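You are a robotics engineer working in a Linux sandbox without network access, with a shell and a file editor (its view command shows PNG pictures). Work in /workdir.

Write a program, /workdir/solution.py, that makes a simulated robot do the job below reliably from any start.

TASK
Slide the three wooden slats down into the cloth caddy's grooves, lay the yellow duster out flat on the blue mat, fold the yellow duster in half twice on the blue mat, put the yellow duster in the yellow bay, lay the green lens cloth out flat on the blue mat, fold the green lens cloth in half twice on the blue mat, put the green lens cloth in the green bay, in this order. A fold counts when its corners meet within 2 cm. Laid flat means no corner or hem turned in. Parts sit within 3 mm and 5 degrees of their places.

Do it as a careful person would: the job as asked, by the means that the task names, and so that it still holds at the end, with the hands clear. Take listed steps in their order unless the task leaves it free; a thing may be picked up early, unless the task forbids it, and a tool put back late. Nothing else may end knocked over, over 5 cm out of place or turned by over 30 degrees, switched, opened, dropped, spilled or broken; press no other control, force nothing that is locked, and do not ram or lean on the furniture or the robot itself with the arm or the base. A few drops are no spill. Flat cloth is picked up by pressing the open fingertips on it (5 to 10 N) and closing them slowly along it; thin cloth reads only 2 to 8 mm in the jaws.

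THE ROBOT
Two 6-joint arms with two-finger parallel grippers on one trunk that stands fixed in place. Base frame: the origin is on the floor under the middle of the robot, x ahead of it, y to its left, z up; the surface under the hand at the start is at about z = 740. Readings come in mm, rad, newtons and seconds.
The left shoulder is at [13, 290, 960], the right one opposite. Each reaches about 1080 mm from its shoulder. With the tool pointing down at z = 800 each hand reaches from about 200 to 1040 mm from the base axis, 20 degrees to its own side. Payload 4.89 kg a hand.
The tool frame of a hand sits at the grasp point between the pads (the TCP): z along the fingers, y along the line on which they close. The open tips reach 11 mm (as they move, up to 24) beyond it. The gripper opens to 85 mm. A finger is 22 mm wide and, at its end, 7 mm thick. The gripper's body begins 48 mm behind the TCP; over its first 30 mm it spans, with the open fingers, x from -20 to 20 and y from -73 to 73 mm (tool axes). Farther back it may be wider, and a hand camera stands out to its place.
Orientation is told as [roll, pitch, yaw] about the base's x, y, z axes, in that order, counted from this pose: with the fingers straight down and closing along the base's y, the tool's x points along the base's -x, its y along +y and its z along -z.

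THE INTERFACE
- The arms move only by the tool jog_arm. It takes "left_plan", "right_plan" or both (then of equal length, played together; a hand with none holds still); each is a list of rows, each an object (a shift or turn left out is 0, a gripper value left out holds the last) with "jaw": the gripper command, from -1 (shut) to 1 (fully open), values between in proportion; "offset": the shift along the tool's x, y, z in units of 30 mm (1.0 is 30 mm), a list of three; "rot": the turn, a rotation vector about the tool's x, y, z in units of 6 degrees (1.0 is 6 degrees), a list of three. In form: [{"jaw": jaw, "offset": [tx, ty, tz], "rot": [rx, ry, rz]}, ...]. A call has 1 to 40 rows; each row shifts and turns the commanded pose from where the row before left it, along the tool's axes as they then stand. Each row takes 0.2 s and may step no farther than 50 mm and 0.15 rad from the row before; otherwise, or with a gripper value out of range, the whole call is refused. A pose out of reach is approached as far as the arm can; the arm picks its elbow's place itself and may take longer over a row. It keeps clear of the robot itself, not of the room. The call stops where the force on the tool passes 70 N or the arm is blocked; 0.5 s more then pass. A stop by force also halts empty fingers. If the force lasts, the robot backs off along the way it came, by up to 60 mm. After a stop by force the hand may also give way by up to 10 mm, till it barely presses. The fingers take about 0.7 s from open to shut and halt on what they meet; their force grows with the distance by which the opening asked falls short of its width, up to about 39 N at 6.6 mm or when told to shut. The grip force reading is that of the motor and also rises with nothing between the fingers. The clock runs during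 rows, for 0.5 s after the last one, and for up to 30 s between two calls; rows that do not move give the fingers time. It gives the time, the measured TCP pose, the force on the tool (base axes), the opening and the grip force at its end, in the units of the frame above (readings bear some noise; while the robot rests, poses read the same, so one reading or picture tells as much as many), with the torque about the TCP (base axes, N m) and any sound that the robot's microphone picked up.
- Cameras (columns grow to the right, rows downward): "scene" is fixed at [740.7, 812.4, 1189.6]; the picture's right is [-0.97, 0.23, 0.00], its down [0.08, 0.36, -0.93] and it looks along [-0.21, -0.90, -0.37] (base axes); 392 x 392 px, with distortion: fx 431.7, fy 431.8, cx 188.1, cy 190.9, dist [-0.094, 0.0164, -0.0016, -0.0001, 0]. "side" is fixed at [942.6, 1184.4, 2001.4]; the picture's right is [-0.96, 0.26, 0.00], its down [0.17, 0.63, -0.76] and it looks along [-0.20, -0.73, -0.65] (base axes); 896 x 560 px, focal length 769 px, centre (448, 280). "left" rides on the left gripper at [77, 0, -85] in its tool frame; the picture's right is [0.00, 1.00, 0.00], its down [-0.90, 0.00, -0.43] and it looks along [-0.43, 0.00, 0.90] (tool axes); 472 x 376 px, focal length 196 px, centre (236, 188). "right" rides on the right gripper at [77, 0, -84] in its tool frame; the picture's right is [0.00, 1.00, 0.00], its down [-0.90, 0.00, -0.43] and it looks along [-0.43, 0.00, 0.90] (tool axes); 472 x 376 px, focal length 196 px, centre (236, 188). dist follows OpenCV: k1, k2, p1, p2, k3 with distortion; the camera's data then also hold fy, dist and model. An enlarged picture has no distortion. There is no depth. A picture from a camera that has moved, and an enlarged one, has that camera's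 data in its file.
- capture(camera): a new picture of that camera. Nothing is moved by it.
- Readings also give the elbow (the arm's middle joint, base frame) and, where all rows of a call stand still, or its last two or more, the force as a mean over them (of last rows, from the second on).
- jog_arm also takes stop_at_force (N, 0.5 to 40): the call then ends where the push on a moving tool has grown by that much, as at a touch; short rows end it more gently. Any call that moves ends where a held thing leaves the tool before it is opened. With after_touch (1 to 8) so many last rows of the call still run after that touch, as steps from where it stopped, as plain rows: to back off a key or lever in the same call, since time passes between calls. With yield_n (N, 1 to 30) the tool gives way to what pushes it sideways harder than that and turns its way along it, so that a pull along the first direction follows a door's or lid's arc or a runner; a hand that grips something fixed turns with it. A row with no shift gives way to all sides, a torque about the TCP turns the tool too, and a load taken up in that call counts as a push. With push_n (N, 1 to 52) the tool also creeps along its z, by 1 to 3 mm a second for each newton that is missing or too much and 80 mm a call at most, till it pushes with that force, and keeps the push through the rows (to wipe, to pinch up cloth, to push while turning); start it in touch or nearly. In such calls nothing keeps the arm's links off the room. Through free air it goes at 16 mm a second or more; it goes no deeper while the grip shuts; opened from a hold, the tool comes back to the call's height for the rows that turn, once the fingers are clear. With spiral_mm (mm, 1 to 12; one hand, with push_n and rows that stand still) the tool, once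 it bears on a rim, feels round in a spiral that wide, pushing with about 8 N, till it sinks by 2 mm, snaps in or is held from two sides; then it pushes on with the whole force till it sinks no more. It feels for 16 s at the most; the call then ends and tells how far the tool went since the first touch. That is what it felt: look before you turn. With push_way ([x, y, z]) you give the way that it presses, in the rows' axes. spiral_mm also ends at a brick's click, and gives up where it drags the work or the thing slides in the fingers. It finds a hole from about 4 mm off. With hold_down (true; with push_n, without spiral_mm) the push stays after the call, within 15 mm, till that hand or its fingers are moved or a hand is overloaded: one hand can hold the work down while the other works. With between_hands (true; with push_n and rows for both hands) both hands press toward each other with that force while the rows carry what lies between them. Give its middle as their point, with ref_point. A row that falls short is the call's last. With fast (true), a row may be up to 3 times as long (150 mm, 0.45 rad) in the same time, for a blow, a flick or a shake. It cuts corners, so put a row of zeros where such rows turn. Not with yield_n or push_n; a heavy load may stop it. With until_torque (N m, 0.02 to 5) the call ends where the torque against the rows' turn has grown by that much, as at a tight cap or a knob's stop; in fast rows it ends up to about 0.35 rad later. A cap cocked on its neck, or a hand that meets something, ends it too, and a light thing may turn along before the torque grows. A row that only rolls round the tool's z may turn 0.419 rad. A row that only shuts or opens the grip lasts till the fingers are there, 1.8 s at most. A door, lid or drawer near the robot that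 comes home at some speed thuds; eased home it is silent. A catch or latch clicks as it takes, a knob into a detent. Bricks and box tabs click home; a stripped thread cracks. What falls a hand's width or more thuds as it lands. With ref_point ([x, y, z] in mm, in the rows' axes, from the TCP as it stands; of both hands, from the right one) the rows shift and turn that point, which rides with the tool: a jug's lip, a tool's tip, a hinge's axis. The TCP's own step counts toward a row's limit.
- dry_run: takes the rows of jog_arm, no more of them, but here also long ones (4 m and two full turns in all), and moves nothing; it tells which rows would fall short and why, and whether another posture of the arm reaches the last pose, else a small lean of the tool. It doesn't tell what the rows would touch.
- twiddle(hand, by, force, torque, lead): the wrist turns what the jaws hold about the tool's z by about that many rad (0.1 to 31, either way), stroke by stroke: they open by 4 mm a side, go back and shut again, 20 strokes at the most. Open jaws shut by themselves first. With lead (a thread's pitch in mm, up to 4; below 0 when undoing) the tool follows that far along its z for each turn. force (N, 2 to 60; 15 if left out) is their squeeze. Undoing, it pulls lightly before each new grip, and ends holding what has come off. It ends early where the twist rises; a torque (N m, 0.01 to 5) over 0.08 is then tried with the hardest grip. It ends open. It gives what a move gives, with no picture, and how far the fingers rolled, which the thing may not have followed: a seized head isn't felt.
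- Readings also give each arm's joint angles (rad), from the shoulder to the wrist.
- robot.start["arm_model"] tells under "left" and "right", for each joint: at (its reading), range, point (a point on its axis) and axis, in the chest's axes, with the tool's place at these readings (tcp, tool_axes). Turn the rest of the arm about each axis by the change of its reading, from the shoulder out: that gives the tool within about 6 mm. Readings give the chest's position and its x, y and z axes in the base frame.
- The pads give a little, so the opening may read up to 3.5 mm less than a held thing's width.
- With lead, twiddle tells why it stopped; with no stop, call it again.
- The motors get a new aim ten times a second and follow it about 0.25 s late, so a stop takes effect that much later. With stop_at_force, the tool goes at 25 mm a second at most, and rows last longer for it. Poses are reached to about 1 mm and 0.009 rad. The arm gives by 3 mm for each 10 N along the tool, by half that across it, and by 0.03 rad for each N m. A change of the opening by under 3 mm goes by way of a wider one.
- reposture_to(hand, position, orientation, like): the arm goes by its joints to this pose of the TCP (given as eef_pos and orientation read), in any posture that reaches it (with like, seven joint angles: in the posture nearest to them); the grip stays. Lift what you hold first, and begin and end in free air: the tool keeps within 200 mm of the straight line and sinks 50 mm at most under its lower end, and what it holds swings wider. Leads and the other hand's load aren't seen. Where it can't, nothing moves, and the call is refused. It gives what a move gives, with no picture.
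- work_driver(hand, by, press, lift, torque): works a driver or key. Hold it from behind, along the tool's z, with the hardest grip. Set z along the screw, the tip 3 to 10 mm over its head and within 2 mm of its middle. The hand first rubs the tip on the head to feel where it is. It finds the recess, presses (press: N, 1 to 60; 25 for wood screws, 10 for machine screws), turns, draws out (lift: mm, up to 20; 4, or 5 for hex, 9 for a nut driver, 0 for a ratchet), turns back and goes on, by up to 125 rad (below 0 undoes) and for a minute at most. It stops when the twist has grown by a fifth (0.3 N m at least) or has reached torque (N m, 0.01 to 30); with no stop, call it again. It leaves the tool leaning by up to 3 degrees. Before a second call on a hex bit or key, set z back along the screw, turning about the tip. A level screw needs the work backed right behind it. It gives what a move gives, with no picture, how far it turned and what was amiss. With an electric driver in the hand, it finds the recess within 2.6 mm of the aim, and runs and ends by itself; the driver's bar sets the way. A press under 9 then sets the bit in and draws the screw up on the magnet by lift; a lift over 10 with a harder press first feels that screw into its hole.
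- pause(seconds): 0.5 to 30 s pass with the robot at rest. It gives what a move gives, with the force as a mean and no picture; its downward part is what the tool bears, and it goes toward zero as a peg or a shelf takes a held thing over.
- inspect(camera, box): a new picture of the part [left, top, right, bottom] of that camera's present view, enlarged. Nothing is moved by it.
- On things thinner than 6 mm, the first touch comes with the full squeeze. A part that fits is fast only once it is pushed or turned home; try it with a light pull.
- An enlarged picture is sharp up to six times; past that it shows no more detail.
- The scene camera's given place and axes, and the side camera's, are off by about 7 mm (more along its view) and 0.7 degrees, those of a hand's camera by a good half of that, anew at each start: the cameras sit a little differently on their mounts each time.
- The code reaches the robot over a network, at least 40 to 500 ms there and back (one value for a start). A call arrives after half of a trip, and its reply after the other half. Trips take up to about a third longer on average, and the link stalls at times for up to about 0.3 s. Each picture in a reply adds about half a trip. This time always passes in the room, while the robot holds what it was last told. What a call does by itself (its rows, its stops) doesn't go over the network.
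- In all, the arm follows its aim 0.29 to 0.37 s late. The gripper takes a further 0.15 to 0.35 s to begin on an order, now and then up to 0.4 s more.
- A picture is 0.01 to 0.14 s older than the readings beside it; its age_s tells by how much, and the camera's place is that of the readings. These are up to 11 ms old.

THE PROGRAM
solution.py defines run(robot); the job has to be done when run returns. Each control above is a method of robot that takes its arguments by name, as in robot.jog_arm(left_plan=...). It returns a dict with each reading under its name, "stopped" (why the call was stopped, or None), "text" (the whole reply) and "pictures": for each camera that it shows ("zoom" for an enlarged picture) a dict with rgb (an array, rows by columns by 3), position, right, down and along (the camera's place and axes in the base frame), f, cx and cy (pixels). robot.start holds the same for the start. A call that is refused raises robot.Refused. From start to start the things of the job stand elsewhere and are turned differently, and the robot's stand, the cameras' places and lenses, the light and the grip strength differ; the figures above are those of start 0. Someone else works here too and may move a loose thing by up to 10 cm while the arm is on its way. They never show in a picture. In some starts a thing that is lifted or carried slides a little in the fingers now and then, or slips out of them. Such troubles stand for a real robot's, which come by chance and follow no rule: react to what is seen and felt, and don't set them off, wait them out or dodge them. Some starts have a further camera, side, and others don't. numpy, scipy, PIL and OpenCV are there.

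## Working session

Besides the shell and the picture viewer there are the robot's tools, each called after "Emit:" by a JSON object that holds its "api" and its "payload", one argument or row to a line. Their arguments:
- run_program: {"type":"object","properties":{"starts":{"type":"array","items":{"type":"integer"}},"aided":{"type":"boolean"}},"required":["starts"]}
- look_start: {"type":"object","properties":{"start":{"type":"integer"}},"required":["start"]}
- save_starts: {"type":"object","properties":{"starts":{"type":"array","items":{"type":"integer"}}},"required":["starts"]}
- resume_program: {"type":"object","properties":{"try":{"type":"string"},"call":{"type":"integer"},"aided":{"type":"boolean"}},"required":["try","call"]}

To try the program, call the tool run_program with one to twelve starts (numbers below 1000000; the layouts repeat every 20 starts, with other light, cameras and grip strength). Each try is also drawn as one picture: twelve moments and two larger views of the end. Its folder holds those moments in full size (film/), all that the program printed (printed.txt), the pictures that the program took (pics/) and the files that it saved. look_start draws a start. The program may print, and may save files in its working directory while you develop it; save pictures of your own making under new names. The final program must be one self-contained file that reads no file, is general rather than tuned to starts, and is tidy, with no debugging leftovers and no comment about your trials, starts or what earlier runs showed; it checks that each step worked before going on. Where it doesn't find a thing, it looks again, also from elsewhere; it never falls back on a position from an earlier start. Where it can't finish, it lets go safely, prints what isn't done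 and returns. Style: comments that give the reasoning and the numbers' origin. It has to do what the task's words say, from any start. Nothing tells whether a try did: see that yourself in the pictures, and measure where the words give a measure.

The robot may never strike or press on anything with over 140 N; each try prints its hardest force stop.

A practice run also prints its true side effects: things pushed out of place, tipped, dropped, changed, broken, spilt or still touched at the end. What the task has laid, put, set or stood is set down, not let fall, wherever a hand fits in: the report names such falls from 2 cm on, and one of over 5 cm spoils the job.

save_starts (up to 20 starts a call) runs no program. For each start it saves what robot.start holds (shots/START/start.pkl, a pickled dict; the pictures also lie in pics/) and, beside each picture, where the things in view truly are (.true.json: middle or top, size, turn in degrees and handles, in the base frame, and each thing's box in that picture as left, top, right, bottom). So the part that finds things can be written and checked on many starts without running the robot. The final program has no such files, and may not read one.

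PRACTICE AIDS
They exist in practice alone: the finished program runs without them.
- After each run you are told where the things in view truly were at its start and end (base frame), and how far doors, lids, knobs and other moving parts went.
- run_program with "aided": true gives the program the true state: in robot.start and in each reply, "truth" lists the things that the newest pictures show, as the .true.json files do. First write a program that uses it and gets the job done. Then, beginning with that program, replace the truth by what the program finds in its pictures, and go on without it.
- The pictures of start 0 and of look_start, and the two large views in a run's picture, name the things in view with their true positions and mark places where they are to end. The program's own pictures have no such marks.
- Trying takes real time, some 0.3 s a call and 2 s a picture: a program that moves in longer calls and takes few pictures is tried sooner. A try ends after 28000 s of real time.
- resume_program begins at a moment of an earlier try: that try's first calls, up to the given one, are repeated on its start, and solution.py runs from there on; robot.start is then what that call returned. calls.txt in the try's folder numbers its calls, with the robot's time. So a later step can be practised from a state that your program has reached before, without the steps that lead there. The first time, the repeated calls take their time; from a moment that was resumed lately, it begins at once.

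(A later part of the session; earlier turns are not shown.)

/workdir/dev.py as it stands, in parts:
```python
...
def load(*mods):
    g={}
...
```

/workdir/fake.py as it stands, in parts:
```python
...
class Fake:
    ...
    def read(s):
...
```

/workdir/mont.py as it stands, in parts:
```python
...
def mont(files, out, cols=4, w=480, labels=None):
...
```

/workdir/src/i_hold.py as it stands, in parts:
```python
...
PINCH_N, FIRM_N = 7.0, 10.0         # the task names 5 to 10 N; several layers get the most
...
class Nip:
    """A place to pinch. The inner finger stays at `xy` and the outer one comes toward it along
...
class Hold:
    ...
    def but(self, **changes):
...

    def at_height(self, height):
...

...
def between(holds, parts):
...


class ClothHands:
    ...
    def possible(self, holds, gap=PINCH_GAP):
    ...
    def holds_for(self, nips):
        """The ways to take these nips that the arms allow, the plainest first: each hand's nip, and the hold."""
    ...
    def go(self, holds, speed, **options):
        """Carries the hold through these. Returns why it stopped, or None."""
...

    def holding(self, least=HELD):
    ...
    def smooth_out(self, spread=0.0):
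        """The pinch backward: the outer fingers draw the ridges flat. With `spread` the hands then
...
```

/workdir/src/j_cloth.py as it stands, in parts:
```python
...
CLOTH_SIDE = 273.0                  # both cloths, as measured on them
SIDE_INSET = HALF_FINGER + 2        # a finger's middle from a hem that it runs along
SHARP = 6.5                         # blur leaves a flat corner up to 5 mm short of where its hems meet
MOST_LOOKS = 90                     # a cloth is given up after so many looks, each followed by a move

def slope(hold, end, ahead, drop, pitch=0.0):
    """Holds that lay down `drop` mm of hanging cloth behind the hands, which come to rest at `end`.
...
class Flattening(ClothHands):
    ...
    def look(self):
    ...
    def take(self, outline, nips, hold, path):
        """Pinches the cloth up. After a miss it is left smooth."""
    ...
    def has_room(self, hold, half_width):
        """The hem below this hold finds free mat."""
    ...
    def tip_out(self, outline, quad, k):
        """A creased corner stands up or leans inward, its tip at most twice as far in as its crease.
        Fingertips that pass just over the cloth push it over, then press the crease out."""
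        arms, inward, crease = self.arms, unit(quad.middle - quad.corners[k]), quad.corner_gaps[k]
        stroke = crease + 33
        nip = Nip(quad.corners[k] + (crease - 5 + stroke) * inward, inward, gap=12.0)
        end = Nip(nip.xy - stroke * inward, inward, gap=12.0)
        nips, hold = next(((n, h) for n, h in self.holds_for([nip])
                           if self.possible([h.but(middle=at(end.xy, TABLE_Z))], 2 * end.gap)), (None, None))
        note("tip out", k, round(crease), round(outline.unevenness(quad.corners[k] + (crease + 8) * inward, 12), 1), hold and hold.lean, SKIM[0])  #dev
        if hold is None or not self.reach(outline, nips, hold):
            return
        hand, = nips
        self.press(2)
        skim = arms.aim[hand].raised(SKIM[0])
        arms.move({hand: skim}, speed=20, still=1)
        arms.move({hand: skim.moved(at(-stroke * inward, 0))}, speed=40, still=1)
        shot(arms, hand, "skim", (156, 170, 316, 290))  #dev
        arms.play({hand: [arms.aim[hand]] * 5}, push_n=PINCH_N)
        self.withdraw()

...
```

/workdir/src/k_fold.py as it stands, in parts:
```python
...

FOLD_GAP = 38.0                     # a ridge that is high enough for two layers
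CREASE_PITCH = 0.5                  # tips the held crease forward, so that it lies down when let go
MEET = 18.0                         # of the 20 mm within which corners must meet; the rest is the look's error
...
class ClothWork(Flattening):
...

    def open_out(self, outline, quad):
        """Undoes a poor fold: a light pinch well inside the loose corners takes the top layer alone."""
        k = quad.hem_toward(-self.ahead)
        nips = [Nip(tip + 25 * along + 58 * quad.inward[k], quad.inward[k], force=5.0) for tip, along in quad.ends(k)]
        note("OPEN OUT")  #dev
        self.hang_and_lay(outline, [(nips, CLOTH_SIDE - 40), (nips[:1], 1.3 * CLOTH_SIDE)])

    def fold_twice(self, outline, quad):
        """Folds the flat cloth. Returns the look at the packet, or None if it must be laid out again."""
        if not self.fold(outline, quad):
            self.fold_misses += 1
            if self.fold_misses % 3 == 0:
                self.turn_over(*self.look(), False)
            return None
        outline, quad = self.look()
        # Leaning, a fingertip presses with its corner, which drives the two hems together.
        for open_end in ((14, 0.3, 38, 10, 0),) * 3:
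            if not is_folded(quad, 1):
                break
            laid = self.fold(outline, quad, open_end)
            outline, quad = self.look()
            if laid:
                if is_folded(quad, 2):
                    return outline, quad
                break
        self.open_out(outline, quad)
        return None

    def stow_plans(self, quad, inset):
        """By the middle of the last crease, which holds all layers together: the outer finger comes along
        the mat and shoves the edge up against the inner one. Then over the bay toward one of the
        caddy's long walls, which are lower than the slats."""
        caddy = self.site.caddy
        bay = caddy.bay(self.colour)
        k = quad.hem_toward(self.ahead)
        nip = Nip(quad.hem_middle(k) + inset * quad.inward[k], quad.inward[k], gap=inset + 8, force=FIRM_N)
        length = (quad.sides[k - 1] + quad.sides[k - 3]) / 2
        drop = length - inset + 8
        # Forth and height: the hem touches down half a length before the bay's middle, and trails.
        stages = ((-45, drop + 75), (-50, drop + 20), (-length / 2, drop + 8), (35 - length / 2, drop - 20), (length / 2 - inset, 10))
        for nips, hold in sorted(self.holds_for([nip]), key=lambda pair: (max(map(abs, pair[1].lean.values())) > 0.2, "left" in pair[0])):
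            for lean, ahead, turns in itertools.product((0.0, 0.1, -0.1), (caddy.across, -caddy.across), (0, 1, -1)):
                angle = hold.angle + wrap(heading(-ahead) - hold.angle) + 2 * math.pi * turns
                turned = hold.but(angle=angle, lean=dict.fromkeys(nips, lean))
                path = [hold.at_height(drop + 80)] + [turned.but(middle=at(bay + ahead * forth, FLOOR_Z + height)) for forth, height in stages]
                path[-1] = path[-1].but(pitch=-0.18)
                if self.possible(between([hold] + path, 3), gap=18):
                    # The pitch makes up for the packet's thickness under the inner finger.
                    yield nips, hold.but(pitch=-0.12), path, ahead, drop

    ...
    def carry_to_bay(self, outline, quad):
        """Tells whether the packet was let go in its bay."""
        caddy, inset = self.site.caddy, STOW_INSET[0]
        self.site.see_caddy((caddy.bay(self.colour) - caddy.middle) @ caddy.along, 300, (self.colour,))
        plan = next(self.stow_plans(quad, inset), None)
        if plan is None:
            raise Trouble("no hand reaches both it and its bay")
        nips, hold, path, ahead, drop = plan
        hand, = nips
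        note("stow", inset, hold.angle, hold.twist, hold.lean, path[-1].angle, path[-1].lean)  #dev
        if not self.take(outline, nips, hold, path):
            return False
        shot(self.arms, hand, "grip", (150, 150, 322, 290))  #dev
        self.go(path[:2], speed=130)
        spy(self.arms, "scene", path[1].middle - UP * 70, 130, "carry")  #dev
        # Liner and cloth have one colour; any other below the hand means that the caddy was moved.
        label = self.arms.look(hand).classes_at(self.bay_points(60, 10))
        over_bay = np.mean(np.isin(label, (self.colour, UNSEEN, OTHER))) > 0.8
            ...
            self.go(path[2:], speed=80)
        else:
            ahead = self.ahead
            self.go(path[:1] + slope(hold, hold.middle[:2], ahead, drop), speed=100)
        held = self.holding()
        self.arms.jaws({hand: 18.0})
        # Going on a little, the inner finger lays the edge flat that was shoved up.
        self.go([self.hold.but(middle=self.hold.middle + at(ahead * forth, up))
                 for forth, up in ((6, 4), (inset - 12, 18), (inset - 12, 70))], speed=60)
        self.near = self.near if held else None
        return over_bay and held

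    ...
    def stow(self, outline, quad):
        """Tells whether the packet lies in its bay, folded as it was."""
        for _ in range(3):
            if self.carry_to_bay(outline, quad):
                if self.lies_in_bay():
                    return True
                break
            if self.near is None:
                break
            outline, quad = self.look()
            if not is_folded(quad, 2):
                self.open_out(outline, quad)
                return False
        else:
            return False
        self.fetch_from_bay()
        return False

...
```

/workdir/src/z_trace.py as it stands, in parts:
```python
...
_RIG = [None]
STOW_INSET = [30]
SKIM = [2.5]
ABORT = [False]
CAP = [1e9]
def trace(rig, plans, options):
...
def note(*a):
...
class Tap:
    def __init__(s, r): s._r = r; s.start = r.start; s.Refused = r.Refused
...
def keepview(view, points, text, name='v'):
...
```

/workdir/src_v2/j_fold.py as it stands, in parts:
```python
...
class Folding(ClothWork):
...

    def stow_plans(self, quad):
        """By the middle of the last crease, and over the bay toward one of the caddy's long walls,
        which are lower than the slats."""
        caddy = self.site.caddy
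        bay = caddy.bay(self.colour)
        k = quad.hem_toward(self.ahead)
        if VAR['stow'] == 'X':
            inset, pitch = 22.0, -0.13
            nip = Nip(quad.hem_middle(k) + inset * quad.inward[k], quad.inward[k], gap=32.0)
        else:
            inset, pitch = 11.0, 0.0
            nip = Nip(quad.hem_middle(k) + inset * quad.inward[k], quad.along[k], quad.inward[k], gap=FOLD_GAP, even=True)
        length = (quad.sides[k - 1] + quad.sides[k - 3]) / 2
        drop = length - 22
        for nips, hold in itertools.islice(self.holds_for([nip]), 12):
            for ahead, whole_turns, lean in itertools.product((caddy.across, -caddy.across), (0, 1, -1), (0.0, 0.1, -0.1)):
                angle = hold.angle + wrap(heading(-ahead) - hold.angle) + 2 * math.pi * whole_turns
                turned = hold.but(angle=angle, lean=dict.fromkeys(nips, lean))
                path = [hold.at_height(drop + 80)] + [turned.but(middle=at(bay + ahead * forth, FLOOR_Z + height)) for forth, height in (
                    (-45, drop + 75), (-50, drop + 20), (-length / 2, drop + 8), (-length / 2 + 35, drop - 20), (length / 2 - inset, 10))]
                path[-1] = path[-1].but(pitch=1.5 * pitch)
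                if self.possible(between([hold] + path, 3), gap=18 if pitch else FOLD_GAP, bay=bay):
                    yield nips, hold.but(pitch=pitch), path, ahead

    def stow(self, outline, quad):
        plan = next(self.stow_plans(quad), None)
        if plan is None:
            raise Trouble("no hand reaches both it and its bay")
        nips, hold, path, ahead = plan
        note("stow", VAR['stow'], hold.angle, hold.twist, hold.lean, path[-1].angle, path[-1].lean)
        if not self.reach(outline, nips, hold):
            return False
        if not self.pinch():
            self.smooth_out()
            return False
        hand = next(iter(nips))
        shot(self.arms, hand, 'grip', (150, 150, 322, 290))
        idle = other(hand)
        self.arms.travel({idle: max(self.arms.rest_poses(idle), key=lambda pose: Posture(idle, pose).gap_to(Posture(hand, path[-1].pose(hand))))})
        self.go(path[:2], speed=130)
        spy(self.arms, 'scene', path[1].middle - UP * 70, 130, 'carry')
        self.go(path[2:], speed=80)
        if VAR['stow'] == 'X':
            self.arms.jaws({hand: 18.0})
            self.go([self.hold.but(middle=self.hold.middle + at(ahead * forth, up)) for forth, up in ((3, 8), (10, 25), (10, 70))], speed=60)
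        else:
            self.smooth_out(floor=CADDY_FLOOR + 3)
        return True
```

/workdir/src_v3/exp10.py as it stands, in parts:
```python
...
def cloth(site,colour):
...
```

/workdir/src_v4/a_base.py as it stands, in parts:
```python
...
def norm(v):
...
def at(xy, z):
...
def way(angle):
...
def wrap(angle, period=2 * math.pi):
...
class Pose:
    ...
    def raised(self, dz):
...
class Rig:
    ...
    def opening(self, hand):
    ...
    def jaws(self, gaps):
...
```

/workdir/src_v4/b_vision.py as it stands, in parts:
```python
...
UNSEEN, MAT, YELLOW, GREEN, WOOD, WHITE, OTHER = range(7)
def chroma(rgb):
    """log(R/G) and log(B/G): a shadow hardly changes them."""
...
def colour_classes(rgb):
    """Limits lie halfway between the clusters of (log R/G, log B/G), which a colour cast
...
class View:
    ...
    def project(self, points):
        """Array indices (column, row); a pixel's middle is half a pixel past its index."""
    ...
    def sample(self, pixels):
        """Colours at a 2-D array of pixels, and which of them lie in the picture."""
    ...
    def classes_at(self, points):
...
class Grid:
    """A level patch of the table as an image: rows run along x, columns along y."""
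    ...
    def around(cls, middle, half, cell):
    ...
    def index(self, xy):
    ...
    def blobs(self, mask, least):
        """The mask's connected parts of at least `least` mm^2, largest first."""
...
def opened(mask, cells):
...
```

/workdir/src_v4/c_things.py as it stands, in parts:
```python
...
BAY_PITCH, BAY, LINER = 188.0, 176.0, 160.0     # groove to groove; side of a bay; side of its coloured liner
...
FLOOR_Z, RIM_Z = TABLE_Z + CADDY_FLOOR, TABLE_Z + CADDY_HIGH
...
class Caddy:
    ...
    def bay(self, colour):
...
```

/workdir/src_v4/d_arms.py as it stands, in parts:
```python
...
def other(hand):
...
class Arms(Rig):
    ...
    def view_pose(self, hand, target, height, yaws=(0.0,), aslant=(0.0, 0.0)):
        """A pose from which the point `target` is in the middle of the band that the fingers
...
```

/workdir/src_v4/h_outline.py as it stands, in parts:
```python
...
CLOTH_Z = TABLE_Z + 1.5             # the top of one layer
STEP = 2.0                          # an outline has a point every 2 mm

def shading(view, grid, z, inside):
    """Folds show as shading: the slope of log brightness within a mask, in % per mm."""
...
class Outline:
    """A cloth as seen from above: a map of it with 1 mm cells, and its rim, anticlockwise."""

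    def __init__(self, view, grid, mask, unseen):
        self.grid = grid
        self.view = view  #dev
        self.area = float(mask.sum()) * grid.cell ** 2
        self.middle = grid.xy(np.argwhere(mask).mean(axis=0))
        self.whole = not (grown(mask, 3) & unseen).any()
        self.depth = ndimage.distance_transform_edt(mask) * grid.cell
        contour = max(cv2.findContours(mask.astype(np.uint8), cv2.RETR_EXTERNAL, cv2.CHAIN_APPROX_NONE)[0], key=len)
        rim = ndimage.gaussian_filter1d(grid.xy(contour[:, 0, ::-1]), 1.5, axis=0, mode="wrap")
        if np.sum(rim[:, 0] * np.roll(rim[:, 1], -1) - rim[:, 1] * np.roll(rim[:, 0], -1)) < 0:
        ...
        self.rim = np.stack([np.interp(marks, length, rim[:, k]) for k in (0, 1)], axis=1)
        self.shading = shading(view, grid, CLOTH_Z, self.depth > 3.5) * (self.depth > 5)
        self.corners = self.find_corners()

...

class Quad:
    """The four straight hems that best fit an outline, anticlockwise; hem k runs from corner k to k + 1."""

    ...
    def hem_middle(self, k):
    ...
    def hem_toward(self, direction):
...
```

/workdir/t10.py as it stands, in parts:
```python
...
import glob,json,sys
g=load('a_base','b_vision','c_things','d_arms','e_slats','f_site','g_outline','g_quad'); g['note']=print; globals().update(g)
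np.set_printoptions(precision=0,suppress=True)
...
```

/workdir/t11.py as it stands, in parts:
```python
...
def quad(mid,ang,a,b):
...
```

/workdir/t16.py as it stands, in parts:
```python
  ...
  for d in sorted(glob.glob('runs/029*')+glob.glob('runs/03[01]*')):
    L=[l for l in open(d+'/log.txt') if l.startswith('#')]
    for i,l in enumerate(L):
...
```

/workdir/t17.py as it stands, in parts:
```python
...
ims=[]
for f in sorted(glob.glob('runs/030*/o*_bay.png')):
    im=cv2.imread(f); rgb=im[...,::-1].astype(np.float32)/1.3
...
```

View /workdir/v/m.png

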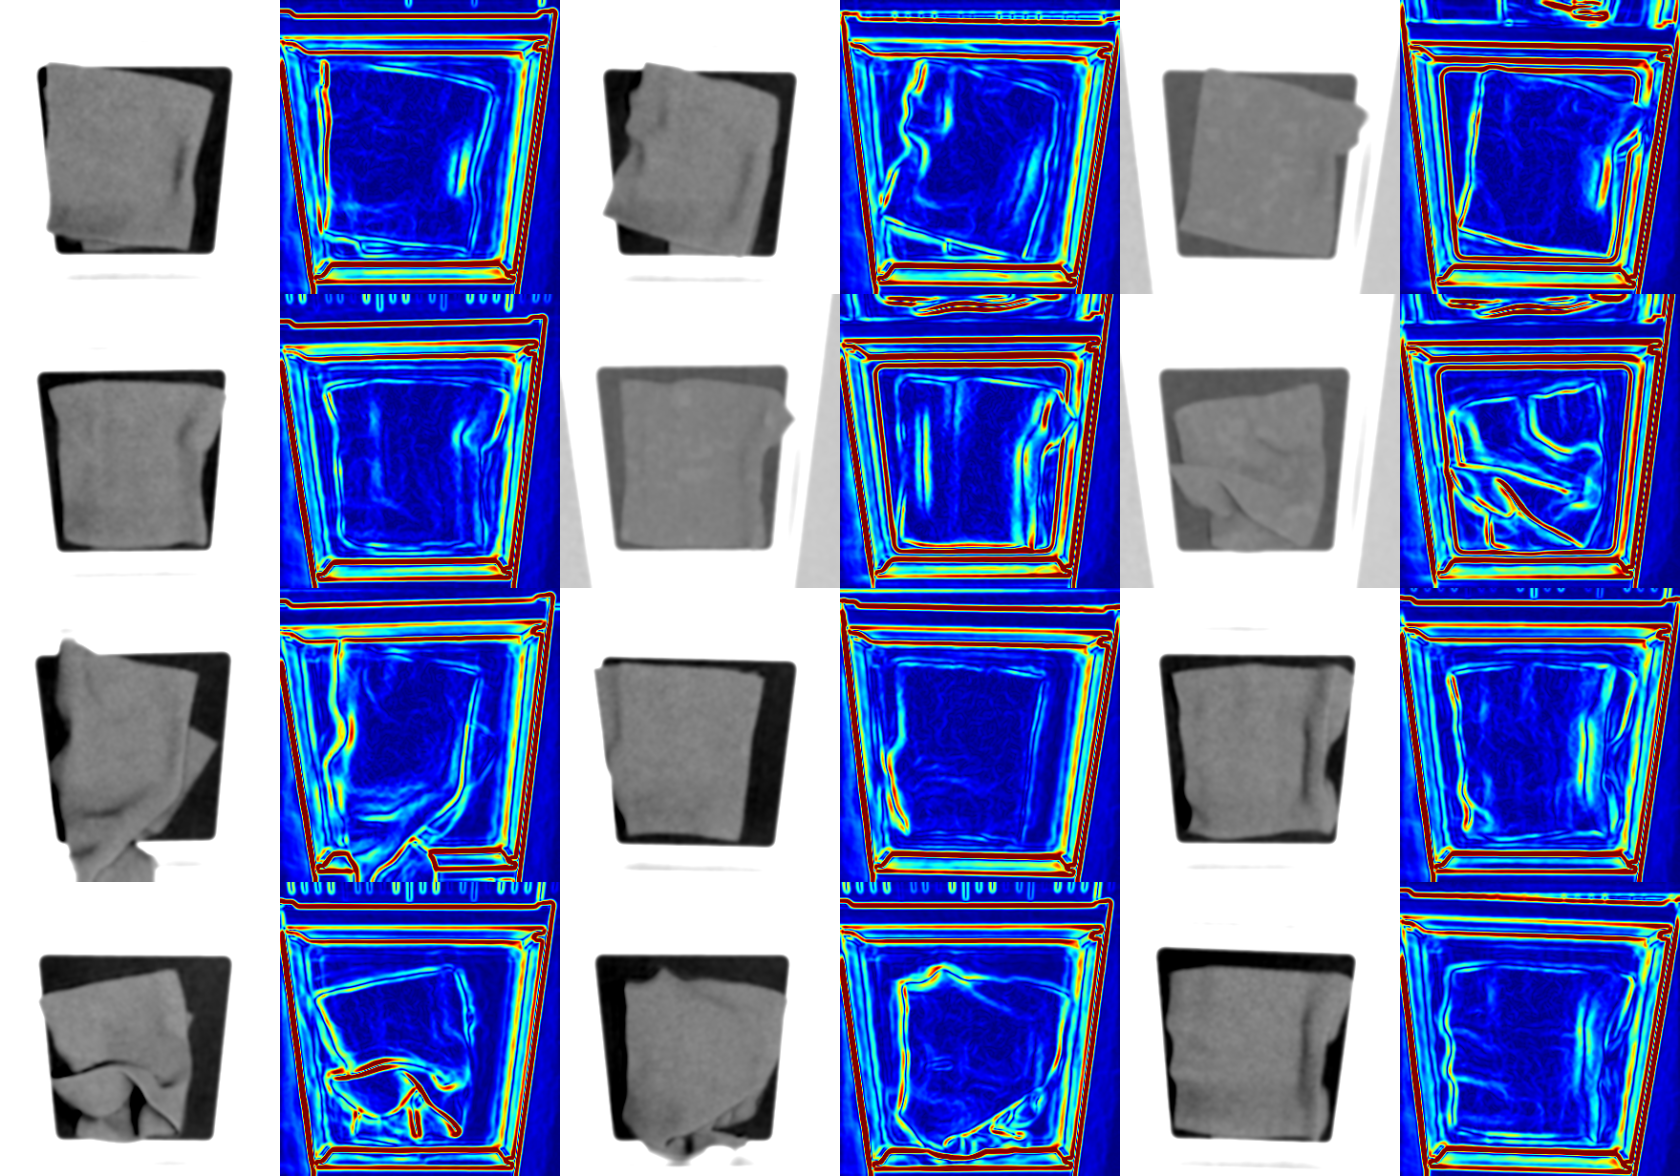

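```bash
cd /workdir && cp -r src src_v5 && python3 - <<'E'
import re
p='src/k_fold.py'; s=open(p).read()
a=s.index('FOLD_GAP = 38.0'); b=s.index('    def open_out(')
s=s[:a]+'''FOLD_GAP = 38.0                     # gathers a ridge that stands clear of the fingertips
DOUBLE_GAP = 54.0                   # the lower of two layers slips for a part of the way
CREASE_PITCH = 0.5                  # tips the held crease forward, so that it lies down when let go
MEET = 18.0                         # of the 20 mm within which corners must meet; the rest is the look's error
STOW_INSET = 30.0                   # this much of a packet's edge is clamped: more lets a layer slide out


def is_folded(outline, quad, folds):
    """Whether an outline is that of a cloth folded so often, with its corners together. Corners that
    miss each other across a fold add half of that to the width; along a fold they add all of it.
    A packet's outline can be right while a layer is turned back, which shows as shading inside it."""
    short, long = sorted((quad.sides[0::2], quad.sides[1::2]), key=np.mean)
    across = np.abs(2 * short - CLOTH_SIDE).max()
    along = max(long.max() - CLOTH_SIDE, 0.0) if folds == 1 else np.abs(2 * long - CLOTH_SIDE).max()
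    rumpled = np.sum(outline.shading[outline.depth > 14] > 2.0) if folds == 2 else 0
    note("folded", folds, quad.sides, quad.corner_gaps, quad.hem_gaps, round(quad.excess), round(quad.skew), rumpled, "miss", round(math.hypot(across, along)))  #dev
    return (math.hypot(across, along) < MEET and long.min() > CLOTH_SIDE / folds - 16 and rumpled < 900
            and quad.corner_gaps.max() < 11 and quad.hem_gaps.max() < 11 and quad.excess < 7)


class ClothWork(Flattening):
    """The whole job for one cloth."""

    fold_misses = 0

    def crease_nips(self, outline, quad, k, second):
        """The two ends of the line that halves hems k and k + 2. Where two hems lie loose on each other
        the hand leans: its fingertips then press with a corner, which drives the layers together."""
        closing, nips = quad.along[k], []
        gap, force = (DOUBLE_GAP, FOLD2_N[0]) if second else (FOLD_GAP, PINCH_N)
        for hem in (k, k + 2):
            middle, inward = quad.hem_middle(hem), quad.inward[hem]
            near = outline.rim[np.argsort(np.linalg.norm(outline.rim - middle, axis=1))[:25]]
            inset, lean = (LOOSE_INSET, 0.3) if second and inward @ self.ahead > 0 else (SIDE_INSET, None)
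            edge = middle + np.median((near - middle) @ inward) * inward
            nips.append(Nip(edge + inset * inward + gap / 2 * closing, closing, inward, gap, force, lean))
        return nips

    def fold_plans(self, outline, quad, second):
        """The first fold is laid down turned by some 40 degrees, so that the second one too runs
        from one hand to the other."""
        if second:
            hems, angles = [int(np.argmax(quad.sides[:2]))], (0.0, -0.4, 0.4, -0.8, 0.8)
        else:
            hems, angles = sorted((0, 1), key=lambda k: -abs(quad.along[k, 0])), (-0.7, -0.45, 0.7, 0.0)
        for k in hems:
            wanted = self.crease_nips(outline, quad, k, second)
            half = (quad.sides[k] + quad.sides[k + 2]) / 4
            drop = half - wanted[0].gap / 2
            for nips, hold in itertools.islice(self.holds_for(wanted), 5):
                for angle, forward in itertools.product(angles, (-1, 1)):
                    ahead = forward * way(angle)
                    down = slope(hold.but(angle=angle), self.spot + ahead * (half / 2 - 8), ahead, drop, CREASE_PITCH)
                    path = [hold.at_height(drop + 30)] + down
                    if self.has_room(down[1], hold.span / 2 + SIDE_INSET) and self.possible(between([hold] + path, 2)):
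                        yield nips, hold, path, ahead

    def lower_layer_came(self, hand):
        """Fingertips on two loose layers may take the upper one alone. So the hand lifts a little and
        looks under the ridge, where the mat must show; the jaws must read more than one layer's 2.8 mm."""
        nip = self.nips[hand]
        edge = nip.xy - LOOSE_INSET * nip.inward
        self.go([self.hold.at_height(50)], speed=80)
        points = np.array([[at(edge + depth * nip.inward + aside * nip.closing, CLOTH_Z)
                            for aside in np.linspace(-8, 8, 9)] for depth in np.linspace(3, 9, 5)])
        view = self.arms.look(hand, fingers=True)
        share = np.mean(view.classes_at(points) == self.colour)
        keepview(view, points.reshape(-1, 3), "%.2f o%.1f" % (share, self.arms.opening(hand)))  #dev
        note("lying", round(share, 2), self.arms.opening(hand))  #dev
        facing = abs(wrap(self.hold.twist[hand])) < math.pi / 2
        return self.arms.opening(hand) > 2.9 and (share < 0.3 or not facing)

    def fold(self, outline, quad, second=False):
        """Pinches the cloth along the line of the fold and lifts it: the halves hang down face to face with
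        their corners together, and are laid down as one. No hem is gripped, so none gets turned in.
        Tells whether it was laid down; the half that leads ends underneath."""
        plan = next(self.fold_plans(outline, quad, second), None)
        if plan is None:
            note("NO FOLD PLAN")  #dev
            return False
        nips, hold, path, ahead = plan
        note("fold", second, FOLD2_N[0], hold.angle, hold.twist, hold.lean, path[-1].angle, ahead)  #dev
        if not self.take(outline, nips, hold, path):
            return False
        if second and not self.lower_layer_came(max(nips, key=lambda h: nips[h].inward @ self.ahead)):
            self.smooth_out()
            return False
        self.go(path[:2], speed=110)
        self.go(path[2:], speed=100)
        note("LOST") if not self.holding() else None  #dev
        self.near, self.ahead = self.spot, ahead
        self.arms.jaws(dict.fromkeys(nips, 14.0))
        self.go([self.hold.at_height(20), self.hold.at_height(60).but(pitch=0.0)], speed=70)
        return True

'''+s[b:]
s=s.replace('''CREASE_PITCH = 0.5 ''','''LOOSE_INSET = 20.0                  # the whole fingertip is then on both of two hems that lie 9 mm apart
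CREASE_PITCH = 0.5 ''')
s=s.replace('''        # Leaning, a fingertip presses with its corner, which drives the two hems together.
        for open_end in ((14, 0.3, 38, 10, 0),) * 3:
            if not is_folded(quad, 1):
                break
            laid = self.fold(outline, quad, open_end)
''','''        for _ in range(3):
            if not is_folded(outline, quad, 1):
                break
            laid = self.fold(outline, quad, second=True)
''')
s=s.replace('is_folded(quad, 2)','is_folded(outline, quad, 2)')
s=s.replace('def stow_plans(self, quad, inset):','def stow_plans(self, quad):').replace('caddy = self.site.caddy\n        bay = caddy.bay(self.colour)\n        k = quad','caddy, inset = self.site.caddy, STOW_INSET\n        bay = caddy.bay(self.colour)\n        k = quad')
s=s.replace('''        # Forth and height: the hem touches down half a length before the bay's middle, and trails.
        stages = ((-45, drop + 75), (-50, drop + 20), (-length / 2, drop + 8), (35 - length / 2, drop - 20), (length / 2 - inset, 10))
''','''        # Forth and height. The loose corners splay, so they sink past the rim in the bay's middle;
        # then the hem touches down half a length before it, and trails.
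        stages = ((0, drop + 85), (0, drop + 24), (8 - length / 2, drop + 20), (4 - length / 2, drop + 8),
                  (39 - length / 2, drop - 20), (length / 2 - inset + 2, 10))
''')
s=s.replace('caddy, inset = self.site.caddy, STOW_INSET[0]\n','caddy = self.site.caddy\n').replace('self.stow_plans(quad, inset)','self.stow_plans(quad)').replace('note("stow", inset,','note("stow",')
s=s.replace('((6, 4), (inset - 12, 18), (inset - 12, 70))','((6, 4), (18, 18), (18, 70))')
open(p,'w').write(s)
p='src/j_cloth.py'; s=open(p).read()
s=s.replace(', hold and hold.lean, SKIM[0])',', hold and hold.lean)').replace('raised(SKIM[0])','raised(SKIM)')
s=s.replace('MOST_LOOKS = 90 ','SKIM = 3.5                          # a fingertip this high over the cloth no longer drags it\nMOST_LOOKS = 90 ')
open(p,'w').write(s)
p='src/z_trace.py'; s=open(p).read()
s=s.replace('STOW_INSET = [30]\nSKIM = [2.5]\nABORT = [False]\n','FOLD2_N = [10]\n')
open(p,'w').write(s)
p='src/h_outline.py'; s=open(p).read()
s=s.replace('def __init__(self, view, grid, mask, unseen):','def __init__(self, view, grid, mask, unseen, z=CLOTH_Z):').replace('self.shading = shading(view, grid, CLOTH_Z, self.depth > 3.5)','self.shading = shading(view, grid, z, self.depth > 3.5)')
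s=s.replace('''class Quad:''','''def outline_in_bay(view, colour, caddy):
    """The packet in its bay. Its liner has the same hue but is purer: by 0.3 in log B/G if yellow, by
    0.11 in log R/G if green. The limit lies halfway, counted from the tint in the bay's middle."""
    grid = Grid.around(caddy.bay(colour), 130, 1.0)
    points = grid.points(PACKET_Z)
    rgb, seen = view.sample(view.project(points))
    rgb = cv2.GaussianBlur(rgb, (0, 0), 1.5)
    tint, purer = (chroma(rgb)[1], 0.3) if colour == YELLOW else (chroma(rgb)[0], 0.11)
    tint = tint - np.median(tint[np.linalg.norm(points[..., :2] - caddy.bay(colour), axis=-1) < 40])
    parts = grid.blobs(opened(seen & (colour_classes(rgb) == colour) & (tint > -0.55 * purer), 7), 3000)
    return Outline(view, grid, ndimage.binary_fill_holes(parts[0]), ~seen, PACKET_Z) if parts else None


class Quad:''')
s=s.replace('STEP = 2.0 ','PACKET_Z = FLOOR_Z + 10             # the edges of four loose layers in a bay\nSTEP = 2.0 ')
open(p,'w').write(s)
E
cat runs/030_start140/pics/027_zoom.json; cat runs/030_start140/pics/029_right.json
cat > t18.py <<'E'
import glob,re,cv2,numpy as np,math
from dev import *
g=load('a_base','b_vision','c_things','d_arms','h_outline')
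ims=[]
for d in sorted(glob.glob('runs/030*')):
    L=[l for l in open(d+'/log.txt') if l.startswith('#')]
    fs=sorted(glob.glob(d+'/o*_bay.png')); n=0
    for l in L:
        w=re.findall(r'-?\d+\.?\d*',l)
        if 'calibrated right' in l: mount=np.r_[[float(x) for x in w[4:7]],np.radians([float(x) for x in w[7:10]])]
        if ' caddy ' in l: caddy=g['Caddy']([float(w[1]),float(w[2])],math.radians(float(w[3])))
        if ' stow ' in l: ahead=-g['way'](float(l.split('}')[2].split()[0]))
        if 'IN BAY' in l:
            im=cv2.imread(fs[n]); n+=1
            col=g['GREEN'] if im[190,236,2]<im[190,236,1] else g['YELLOW']
            A=g['Arms'].__new__(g['Arms']); A.mat=None
            pose=A.view_pose('right',g['at'](caddy.bay(col),744),330)
            R=pose.axes
            p=dict(rgb=(im[...,::-1]/1.3),f=196*472/256,cx=236,cy=188*472/256,position=pose.p+R@[77,0,-84],right=R@[0,1,0],down=R@[-.903,0,-.43],along=R@[-.43,0,.903])
            v=g['View'](p,mount,False)
            o=g['outline_in_bay'](v,col,caddy); q=g['Quad'](o)
            k=q.hem_toward(ahead)
            pts=o.grid.points(0)[...,:2]
            loose=(o.depth>12)&((pts-q.hem_middle(k))@q.inward[k]>45)
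            rest=(o.depth>12)&~loose
            r=np.roll
            print(fs[n-1][9:],r(q.sides,-k).round(),r(q.corner_gaps,-k).round(),r(q.hem_gaps,-k).round(),round(q.excess),round(q.skew),round(o.area/136.5**2,2),[(o.shading[loose]>t).sum() for t in (2,3,4,5)],[(o.shading[rest]>t).sum() for t in (3,5)])
            rgb,_=v.sample(v.project(o.grid.points(754)))
            I=np.ascontiguousarray(np.clip(rgb*1.2,0,255).astype(np.uint8)[...,::-1]); I[loose&(o.shading>3)]=(255,0,255)
            P=lambda xy: tuple(int(round(x)) for x in o.grid.index(xy)[::-1])
            for x in o.rim[::2]: cv2.circle(I,P(x),0,(255,255,255),-1)
            cv2.polylines(I,[np.array([P(c) for c in q.corners])],True,(0,0,255),1); cv2.circle(I,P(q.hem_middle(k)),3,(255,0,0),-1)
            ims.append(I)
mont(ims,'v/m.png',4,380)
E
python3 t18.py | sed 's/np.int64//g'
```

```text
{"position": [476.8, -12.8, 1044.2], "right": [-0.7101, 0.7041, 0.0025], "down": [0.636, 0.6399, 0.4313], "along": [0.3021, 0.3078, -0.9022], "f": 360.4, "cx": 236.0, "cy": 346.5, "age_s": 0.031}{"position": [446.2, -45.4, 906.5], "right": [-0.7214, 0.6925, 0.0028], "down": [0.6259, 0.6501, 0.4307], "along": [0.2964, 0.3125, -0.9025], "f": 195.5, "cx": 236.0, "cy": 188.0, "age_s": 0.044}start140/o11_bay.png [132. 129. 156. 137.] [ 1.  3.  3. 18.] [ 5.  4.  9. 17.] 4 9 1.01 [(156), (13), (4), (0)] [(217), (11)]
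start141/o22_bay.png [140. 111. 171. 156.] [ 3.  5.  2. 40.] [ 2.  2. 30. 35.] 3 20 1.0 [(778), (330), (184), (80)] [(204), (0)]
start141/o42_bay.png [135. 134. 142. 142.] [3. 2. 7. 3.] [13.  4.  4.  2.] 4 6 1.01 [(25), (0), (0), (0)] [(238), (41)]
start142/o09_bay.png [134. 142. 153. 138.] [ 2.  5.  5. 18.] [12.  4. 10. 14.] 5 10 1.02 [(298), (16), (0), (0)] [(206), (0)]
start142/o29_bay.png [142. 111. 147. 138.] [ 2.  2.  1. 11.] [23.  2.  4.  9.] 27 8 1.01 [(1021), (600), (290), (144)] [(1079), (279)]
start142/o43_bay.png [143. 122. 128. 127.] [15.  4.  3. 19.] [12.  2. 20. 13.] 14 5 0.87 [(3004), (1957), (1221), (822)] [(675), (217)]
start143/o13_bay.png [214. 180. 219.  47.] [ 1. 47. 23.  3.] [36. 36. 20.  1.] 30 31 1.14 [(974), (250), (115), (2)] [(673), (205)]
start145/o11_bay.png [137. 135. 133. 116.] [ 2.  4.  5. 10.] [2. 2. 9. 4.] 4 9 0.91 [(345), (210), (87), (0)] [(0), (0)]
start146/o32_bay.png [130. 142. 141. 137.] [2. 5. 3. 9.] [17.  3.  4.  6.] 4 6 0.98 [(476), (49), (0), (0)] [(899), (210)]
start147/o09_bay.png [149. 129. 130. 100.] [11. 15.  2.  2.] [12.  8.  9.  5.] 13 11 0.78 [(200), (80), (32), (18)] [(337), (114)]
start147/o39_bay.png [137. 144. 175. 115.] [ 4. 13. 10. 29.] [ 9.  9. 21. 23.] 5 32 0.97 [(180), (59), (40), (30)] [(115), (34)]
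start148/o41_bay.png [136. 145. 145. 139.] [ 2.  4.  6. 14.] [12.  3.  6. 12.] 5 8 1.04 [(239), (5), (0), (0)] [(576), (39)]
```

View /workdir/v/m.png

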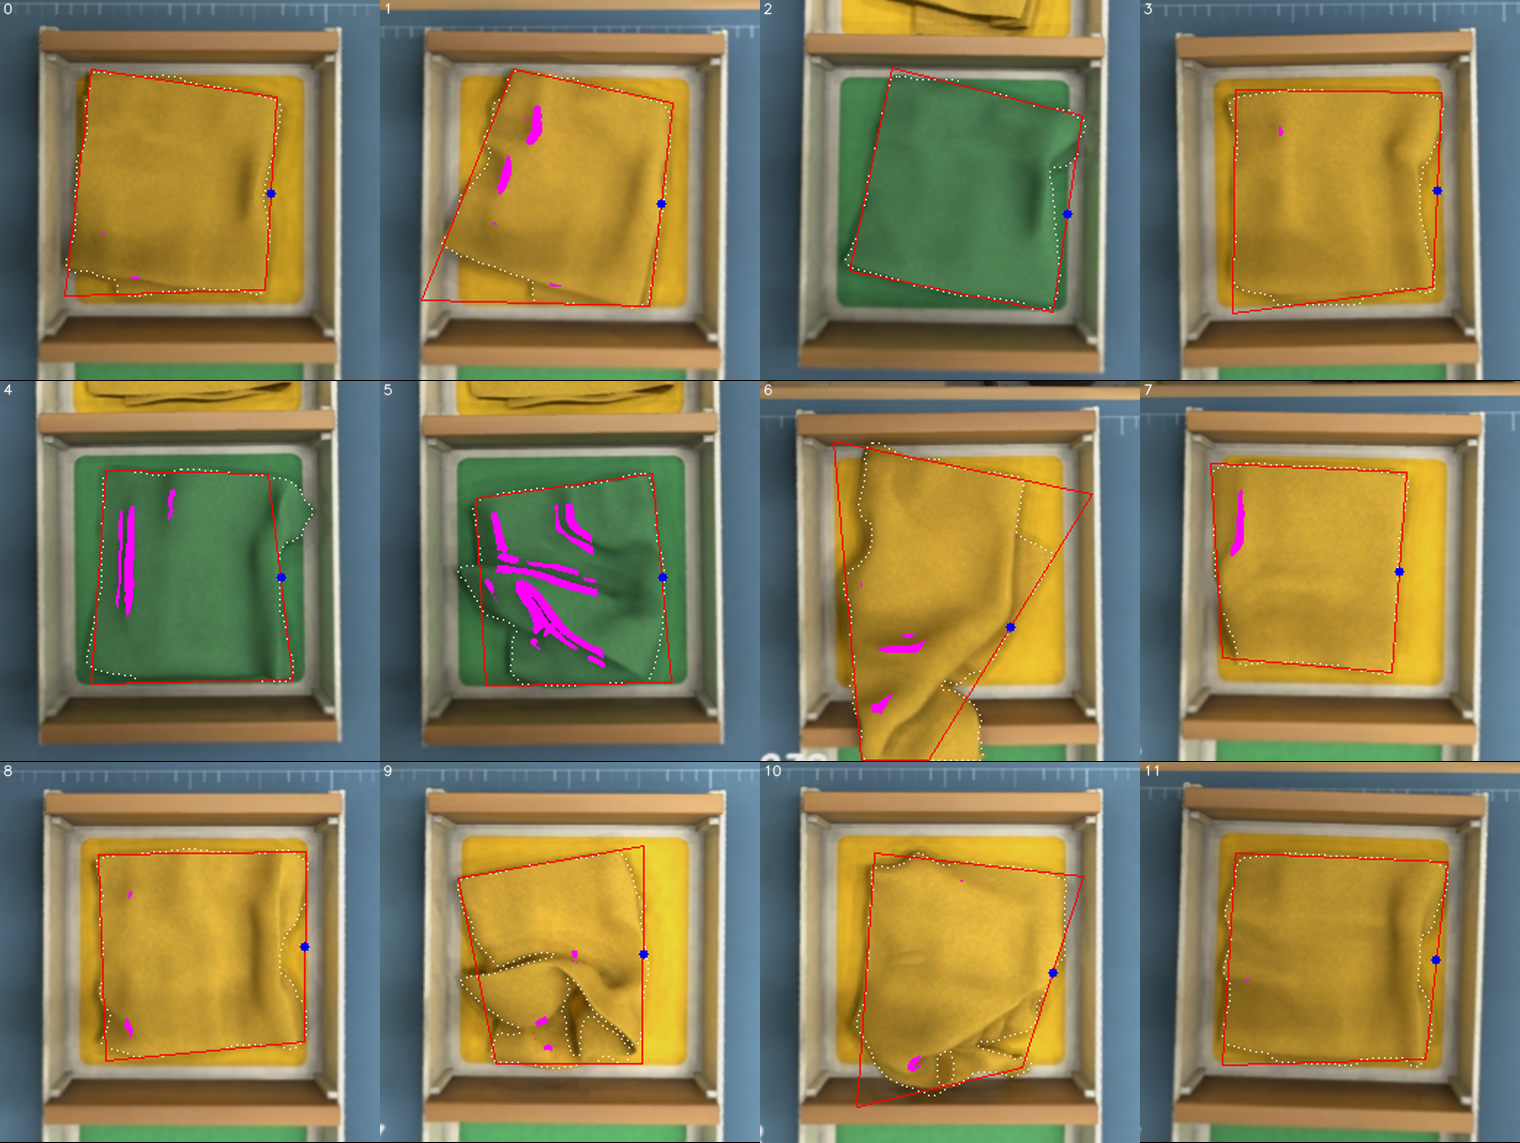

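```bash
cd /workdir && python3 -c "
import json
for t in json.load(open('shots/0/pics/000_side.true.json'))['things']:
    if 'cloth' in t['name'] or 'duster' in t['name']: print(t)
"; grep -E " pic |folded|FLAT|IN BAY" runs/030_start140/log.txt | cut -c1-150 | head -30;  grep -E " pic |folded|FLAT|IN BAY|OPEN" runs/030_start141/log.txt | cut -c1-150 | head -40
```

```text
{'name': 'cloth caddy', 'centre': [635.0, -200.0, 760.0], 'size': [188.0, 398.0, 40.0], 'yaw': -90.0, 'tilt': 0, 'foot_top_z': [740.0, 780.0], 'box': [330, 241, 507, 328]}
{'name': 'yellow duster', 'centre': [554.0, 263.0, 754.0], 'corners': [[476.0, 272.0, 752.0], [537.0, 140.0, 741.0], [674.0, 238.0, 741.0], [606.0, 349.0, 752.0]], 'top_z': 798.0, 'box': [448, 379, 547, 463]}
{'name': 'green lens cloth', 'centre': [592.0, -436.0, 756.0], 'corners': [[479.0, -420.0, 741.0], [484.0, -501.0, 761.0], [686.0, -417.0, 741.0], [672.0, -368.0, 749.0]], 'top_z': 796.0, 'box': [380, 203, 455, 247]}
#t=136 pic 1 TRUE d[131 146 151 168 201 220] z[12  1  1 12] top 58.0
#t=176 pic 2 TRUE d[183 264 265 267 343 347] z[ 1 12  8  1] top 25.0
#t=217 pic 3 TRUE d[255 270 271 276 377 381] z[ 1 14  1  1] top 14.0
#t=246 pic 4 TRUE d[185 216 261 269 322 341] z[ 1 12  1  7] top 30.0
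#t=279 pic 5 TRUE d[266 267 276 277 381 387] z[1 3 1 5] top 12.0
#t=279 FLAT
#t=306 pic 6 TRUE d[136 136 276 277 308 309] z[8 1 7 4] top 11.0
#t=306 folded 1 [136.5 275.9 136.5 275.9] [0.8 3.  2.  0.6] [1.1 1.9 1.3 1.4] 1 1 miss 3
#t=340 pic 8 TRUE d[133 136 138 138 192 193] z[14 17  8 17] top 17.0
#t=340 folded 2 [137.1 135.5 138.4 138.2] [1.4 0.7 0.4 1.7] [1.3 1.7 1.2 1.4] 2 2 miss 5
#t=372 IN BAY 0 0.094 TRUE d[127 132 132 133 181 190] z[20 22 18  5] top 30.0
#t=381 pic 12 TRUE d[ 52  84 200 207 220 231] z[ 1 21  1  9] top 56.0
#t=416 pic 13 TRUE d[ 31  79 309 312 328 338] z[2 1 1 4] top 23.0
#t=454 pic 14 TRUE d[225 231 237 237 327 331] z[10  1  2  7] top 27.0
#t=491 pic 15 TRUE d[190 234 234 267 325 329] z[ 8 10  1  3] top 26.0
#t=530 pic 16 TRUE d[247 273 274 275 366 390] z[8 1 3 1] top 10.0
#t=556 pic 17 TRUE d[204 209 249 261 315 341] z[12  1  3  5] top 20.0
#t=590 pic 18 TRUE d[256 258 272 274 366 384] z[1 6 5 6] top 14.0
#t=615 pic 19 TRUE d[171 206 261 273 316 337] z[13 11  3  1] top 20.0
#t=646 pic 20 TRUE d[ 33  49 253 257 262 264] z[ 7  1 10  1] top 35.0
#t=686 pic 21 TRUE d[150 213 256 267 298 335] z[ 2  1 13 11] top 26.0
#t=722 pic 22 TRUE d[253 256 264 264 357 375] z[1 1 1 1] top 14.0
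#t=751 pic 23 TRUE d[198 198 237 262 299 336] z[ 7 19  9  9] top 19.0
#t=789 pic 24 TRUE d[192 199 254 260 316 330] z[14 20  9  4] top 20.0
#t=816 pic 25 TRUE d[196 201 239 259 308 327] z[14  7  9  2] top 20.0
#t=860 pic 26 TRUE d[192 195 249 253 284 346] z[ 2 10  5 10] top 30.0
#t=902 pic 27 TRUE d[200 223 260 267 308 357] z[ 7  4 14  1] top 30.0
#t=940 pic 28 TRUE d[248 254 266 267 364 369] z[ 8 15 13  1] top 15.0
#t=968 pic 29 TRUE d[198 220 263 269 336 340] z[14  2  1 11] top 25.0
#t=1001 pic 30 TRUE d[253 260 271 274 368 381] z[1 1 1 1] top 12.0
#t=163 pic 1 TRUE d[132 133 142 161 200 202] z[10  5  1 12] top 56.0
#t=213 pic 2 TRUE d[  0 231 265 265 327 327] z[ 2  8  8 18] top 32.0
#t=262 pic 3 TRUE d[ 27 239 262 263 297 313] z[-1 16  9  1] top 28.0
#t=302 pic 4 TRUE d[ 75 237 246 270 274 301] z[ 3 19 13  1] top 28.0
#t=342 pic 5 TRUE d[246 267 271 275 358 389] z[ 2  8 10  1] top 26.0
#t=375 pic 6 TRUE d[196 220 265 275 325 356] z[ 4  1 14  2] top 20.0
#t=412 pic 7 TRUE d[247 256 273 278 356 388] z[9 1 1 3] top 15.0
#t=441 pic 8 TRUE d[247 260 267 273 356 384] z[7 1 1 7] top 13.0
#t=481 pic 9 TRUE d[246 257 267 277 354 385] z[1 1 5 8] top 13.0
#t=511 pic 10 TRUE d[193 206 246 258 310 331] z[ 9  9  1 16] top 19.0
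#t=549 pic 11 TRUE d[241 268 269 273 358 385] z[ 5  1  5 12] top 23.0
#t=582 pic 12 TRUE d[195 228 265 277 332 355] z[ 6  1  3 11] top 13.0
#t=609 pic 13 TRUE d[220 229 273 277 351 359] z[5 4 3 9] top 13.0
#t=652 pic 14 TRUE d[244 253 253 273 354 369] z[ 4  3 17 18] top 28.0
#t=681 pic 15 TRUE d[198 221 269 271 340 344] z[1 1 1 1] top 20.0
#t=718 pic 16 TRUE d[271 271 271 274 381 387] z[1 9 2 3] top 10.0
#t=718 FLAT
#t=750 pic 17 TRUE d[137 138 273 274 303 309] z[ 5 13  4  4] top 14.0
#t=750 folded 1 [137.7 277.4 137.7 273.2] [1.7 2.5 3.8 0.9] [1.2 1.5 1.9 1.9] 2 2 miss 5
#t=792 pic 19 TRUE d[135 136 136 138 192 194] z[14 16 10 14] top 17.0
#t=792 folded 2 [139.9 140.3 139.9 141.7] [2.8 1.1 3.6 3.3] [1.2 1.2 1.6 2. ] 1 1 miss 12
#t=829 IN BAY 0 0.141 TRUE d[108 126 134 142 175 182] z[ 6 25 19 19] top 33.0
#t=840 pic 23 TRUE d[ 52  83 200 207 221 231] z[ 1 21  1  9] top 56.0
#t=879 pic 24 TRUE d[ 39  63 320 342 352 379] z[6 1 1 1] top 28.0
#t=927 pic 25 TRUE d[ 93 124 274 275 294 331] z[ 1  1 13  2] top 33.0
#t=965 pic 26 TRUE d[245 269 272 272 359 388] z[ 1  1 13  1] top 16.0
#t=994 pic 27 TRUE d[205 228 273 274 338 359] z[9 1 5 7] top 25.0
#t=1032 pic 28 TRUE d[262 272 274 275 380 386] z[1 1 1 1] top 11.0
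#t=1062 pic 29 TRUE d[228 231 272 274 351 361] z[9 3 2 4] top 9.0
#t=1099 pic 30 TRUE d[272 273 274 276 384 390] z[1 1 4 3] top 8.0
#t=1099 FLAT
#t=1131 pic 31 TRUE d[124 140 276 278 304 310] z[1 4 3 2] top 16.0
#t=1131 folded 1 [137.6 277.  134.8 275.7] [1.5 1.  4.4 4.4] [1.2 2.  1.  1.3] 1 1 miss 5
#t=1165 pic 33 TRUE d[129 140 254 274 291 301] z[ 2  4  4 12] top 17.0
#t=1165 folded 1 [133.9 253.8 144.6 278.7] [ 3.   0.7  1.3 14.7] [1.3 6.  6.6 9.5] 5 6 miss 17
#t=1165 OPEN OUT
#t=1204 pic 34 TRUE d[129 133 268 276 296 308] z[7 4 4 8] top 17.0
#t=1241 pic 35 TRUE d[142 145 261 272 298 306] z[ 1  1  3 14] top 26.0
#t=1282 pic 36 TRUE d[258 269 270 271 374 381] z[4 5 1 2] top 10.0
#t=1282 FLAT
```

```bash
cd /workdir && python3 - <<'E'
import cv2,numpy as np
from mont import mont
ims=[]
for f,b in (('140/o11_bay',(110,80,370,340)),('141/o22_bay',(110,80,370,340)),('141/o42_bay',(110,0,370,130)),('140/o09_grip',None),('141/o20_grip',None),('140/o10_carry',None),('141/o21_carry',None),('142/o08_carry',None)):
    im=cv2.imread('runs/030_start%s.png'%f)
    if im is None: print(f); continue
    ims.append(im[b[1]:b[3],b[0]:b[2]] if b else im)
mont(ims,'v/m.png',4,420)
E
```

```text
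(no output)
```

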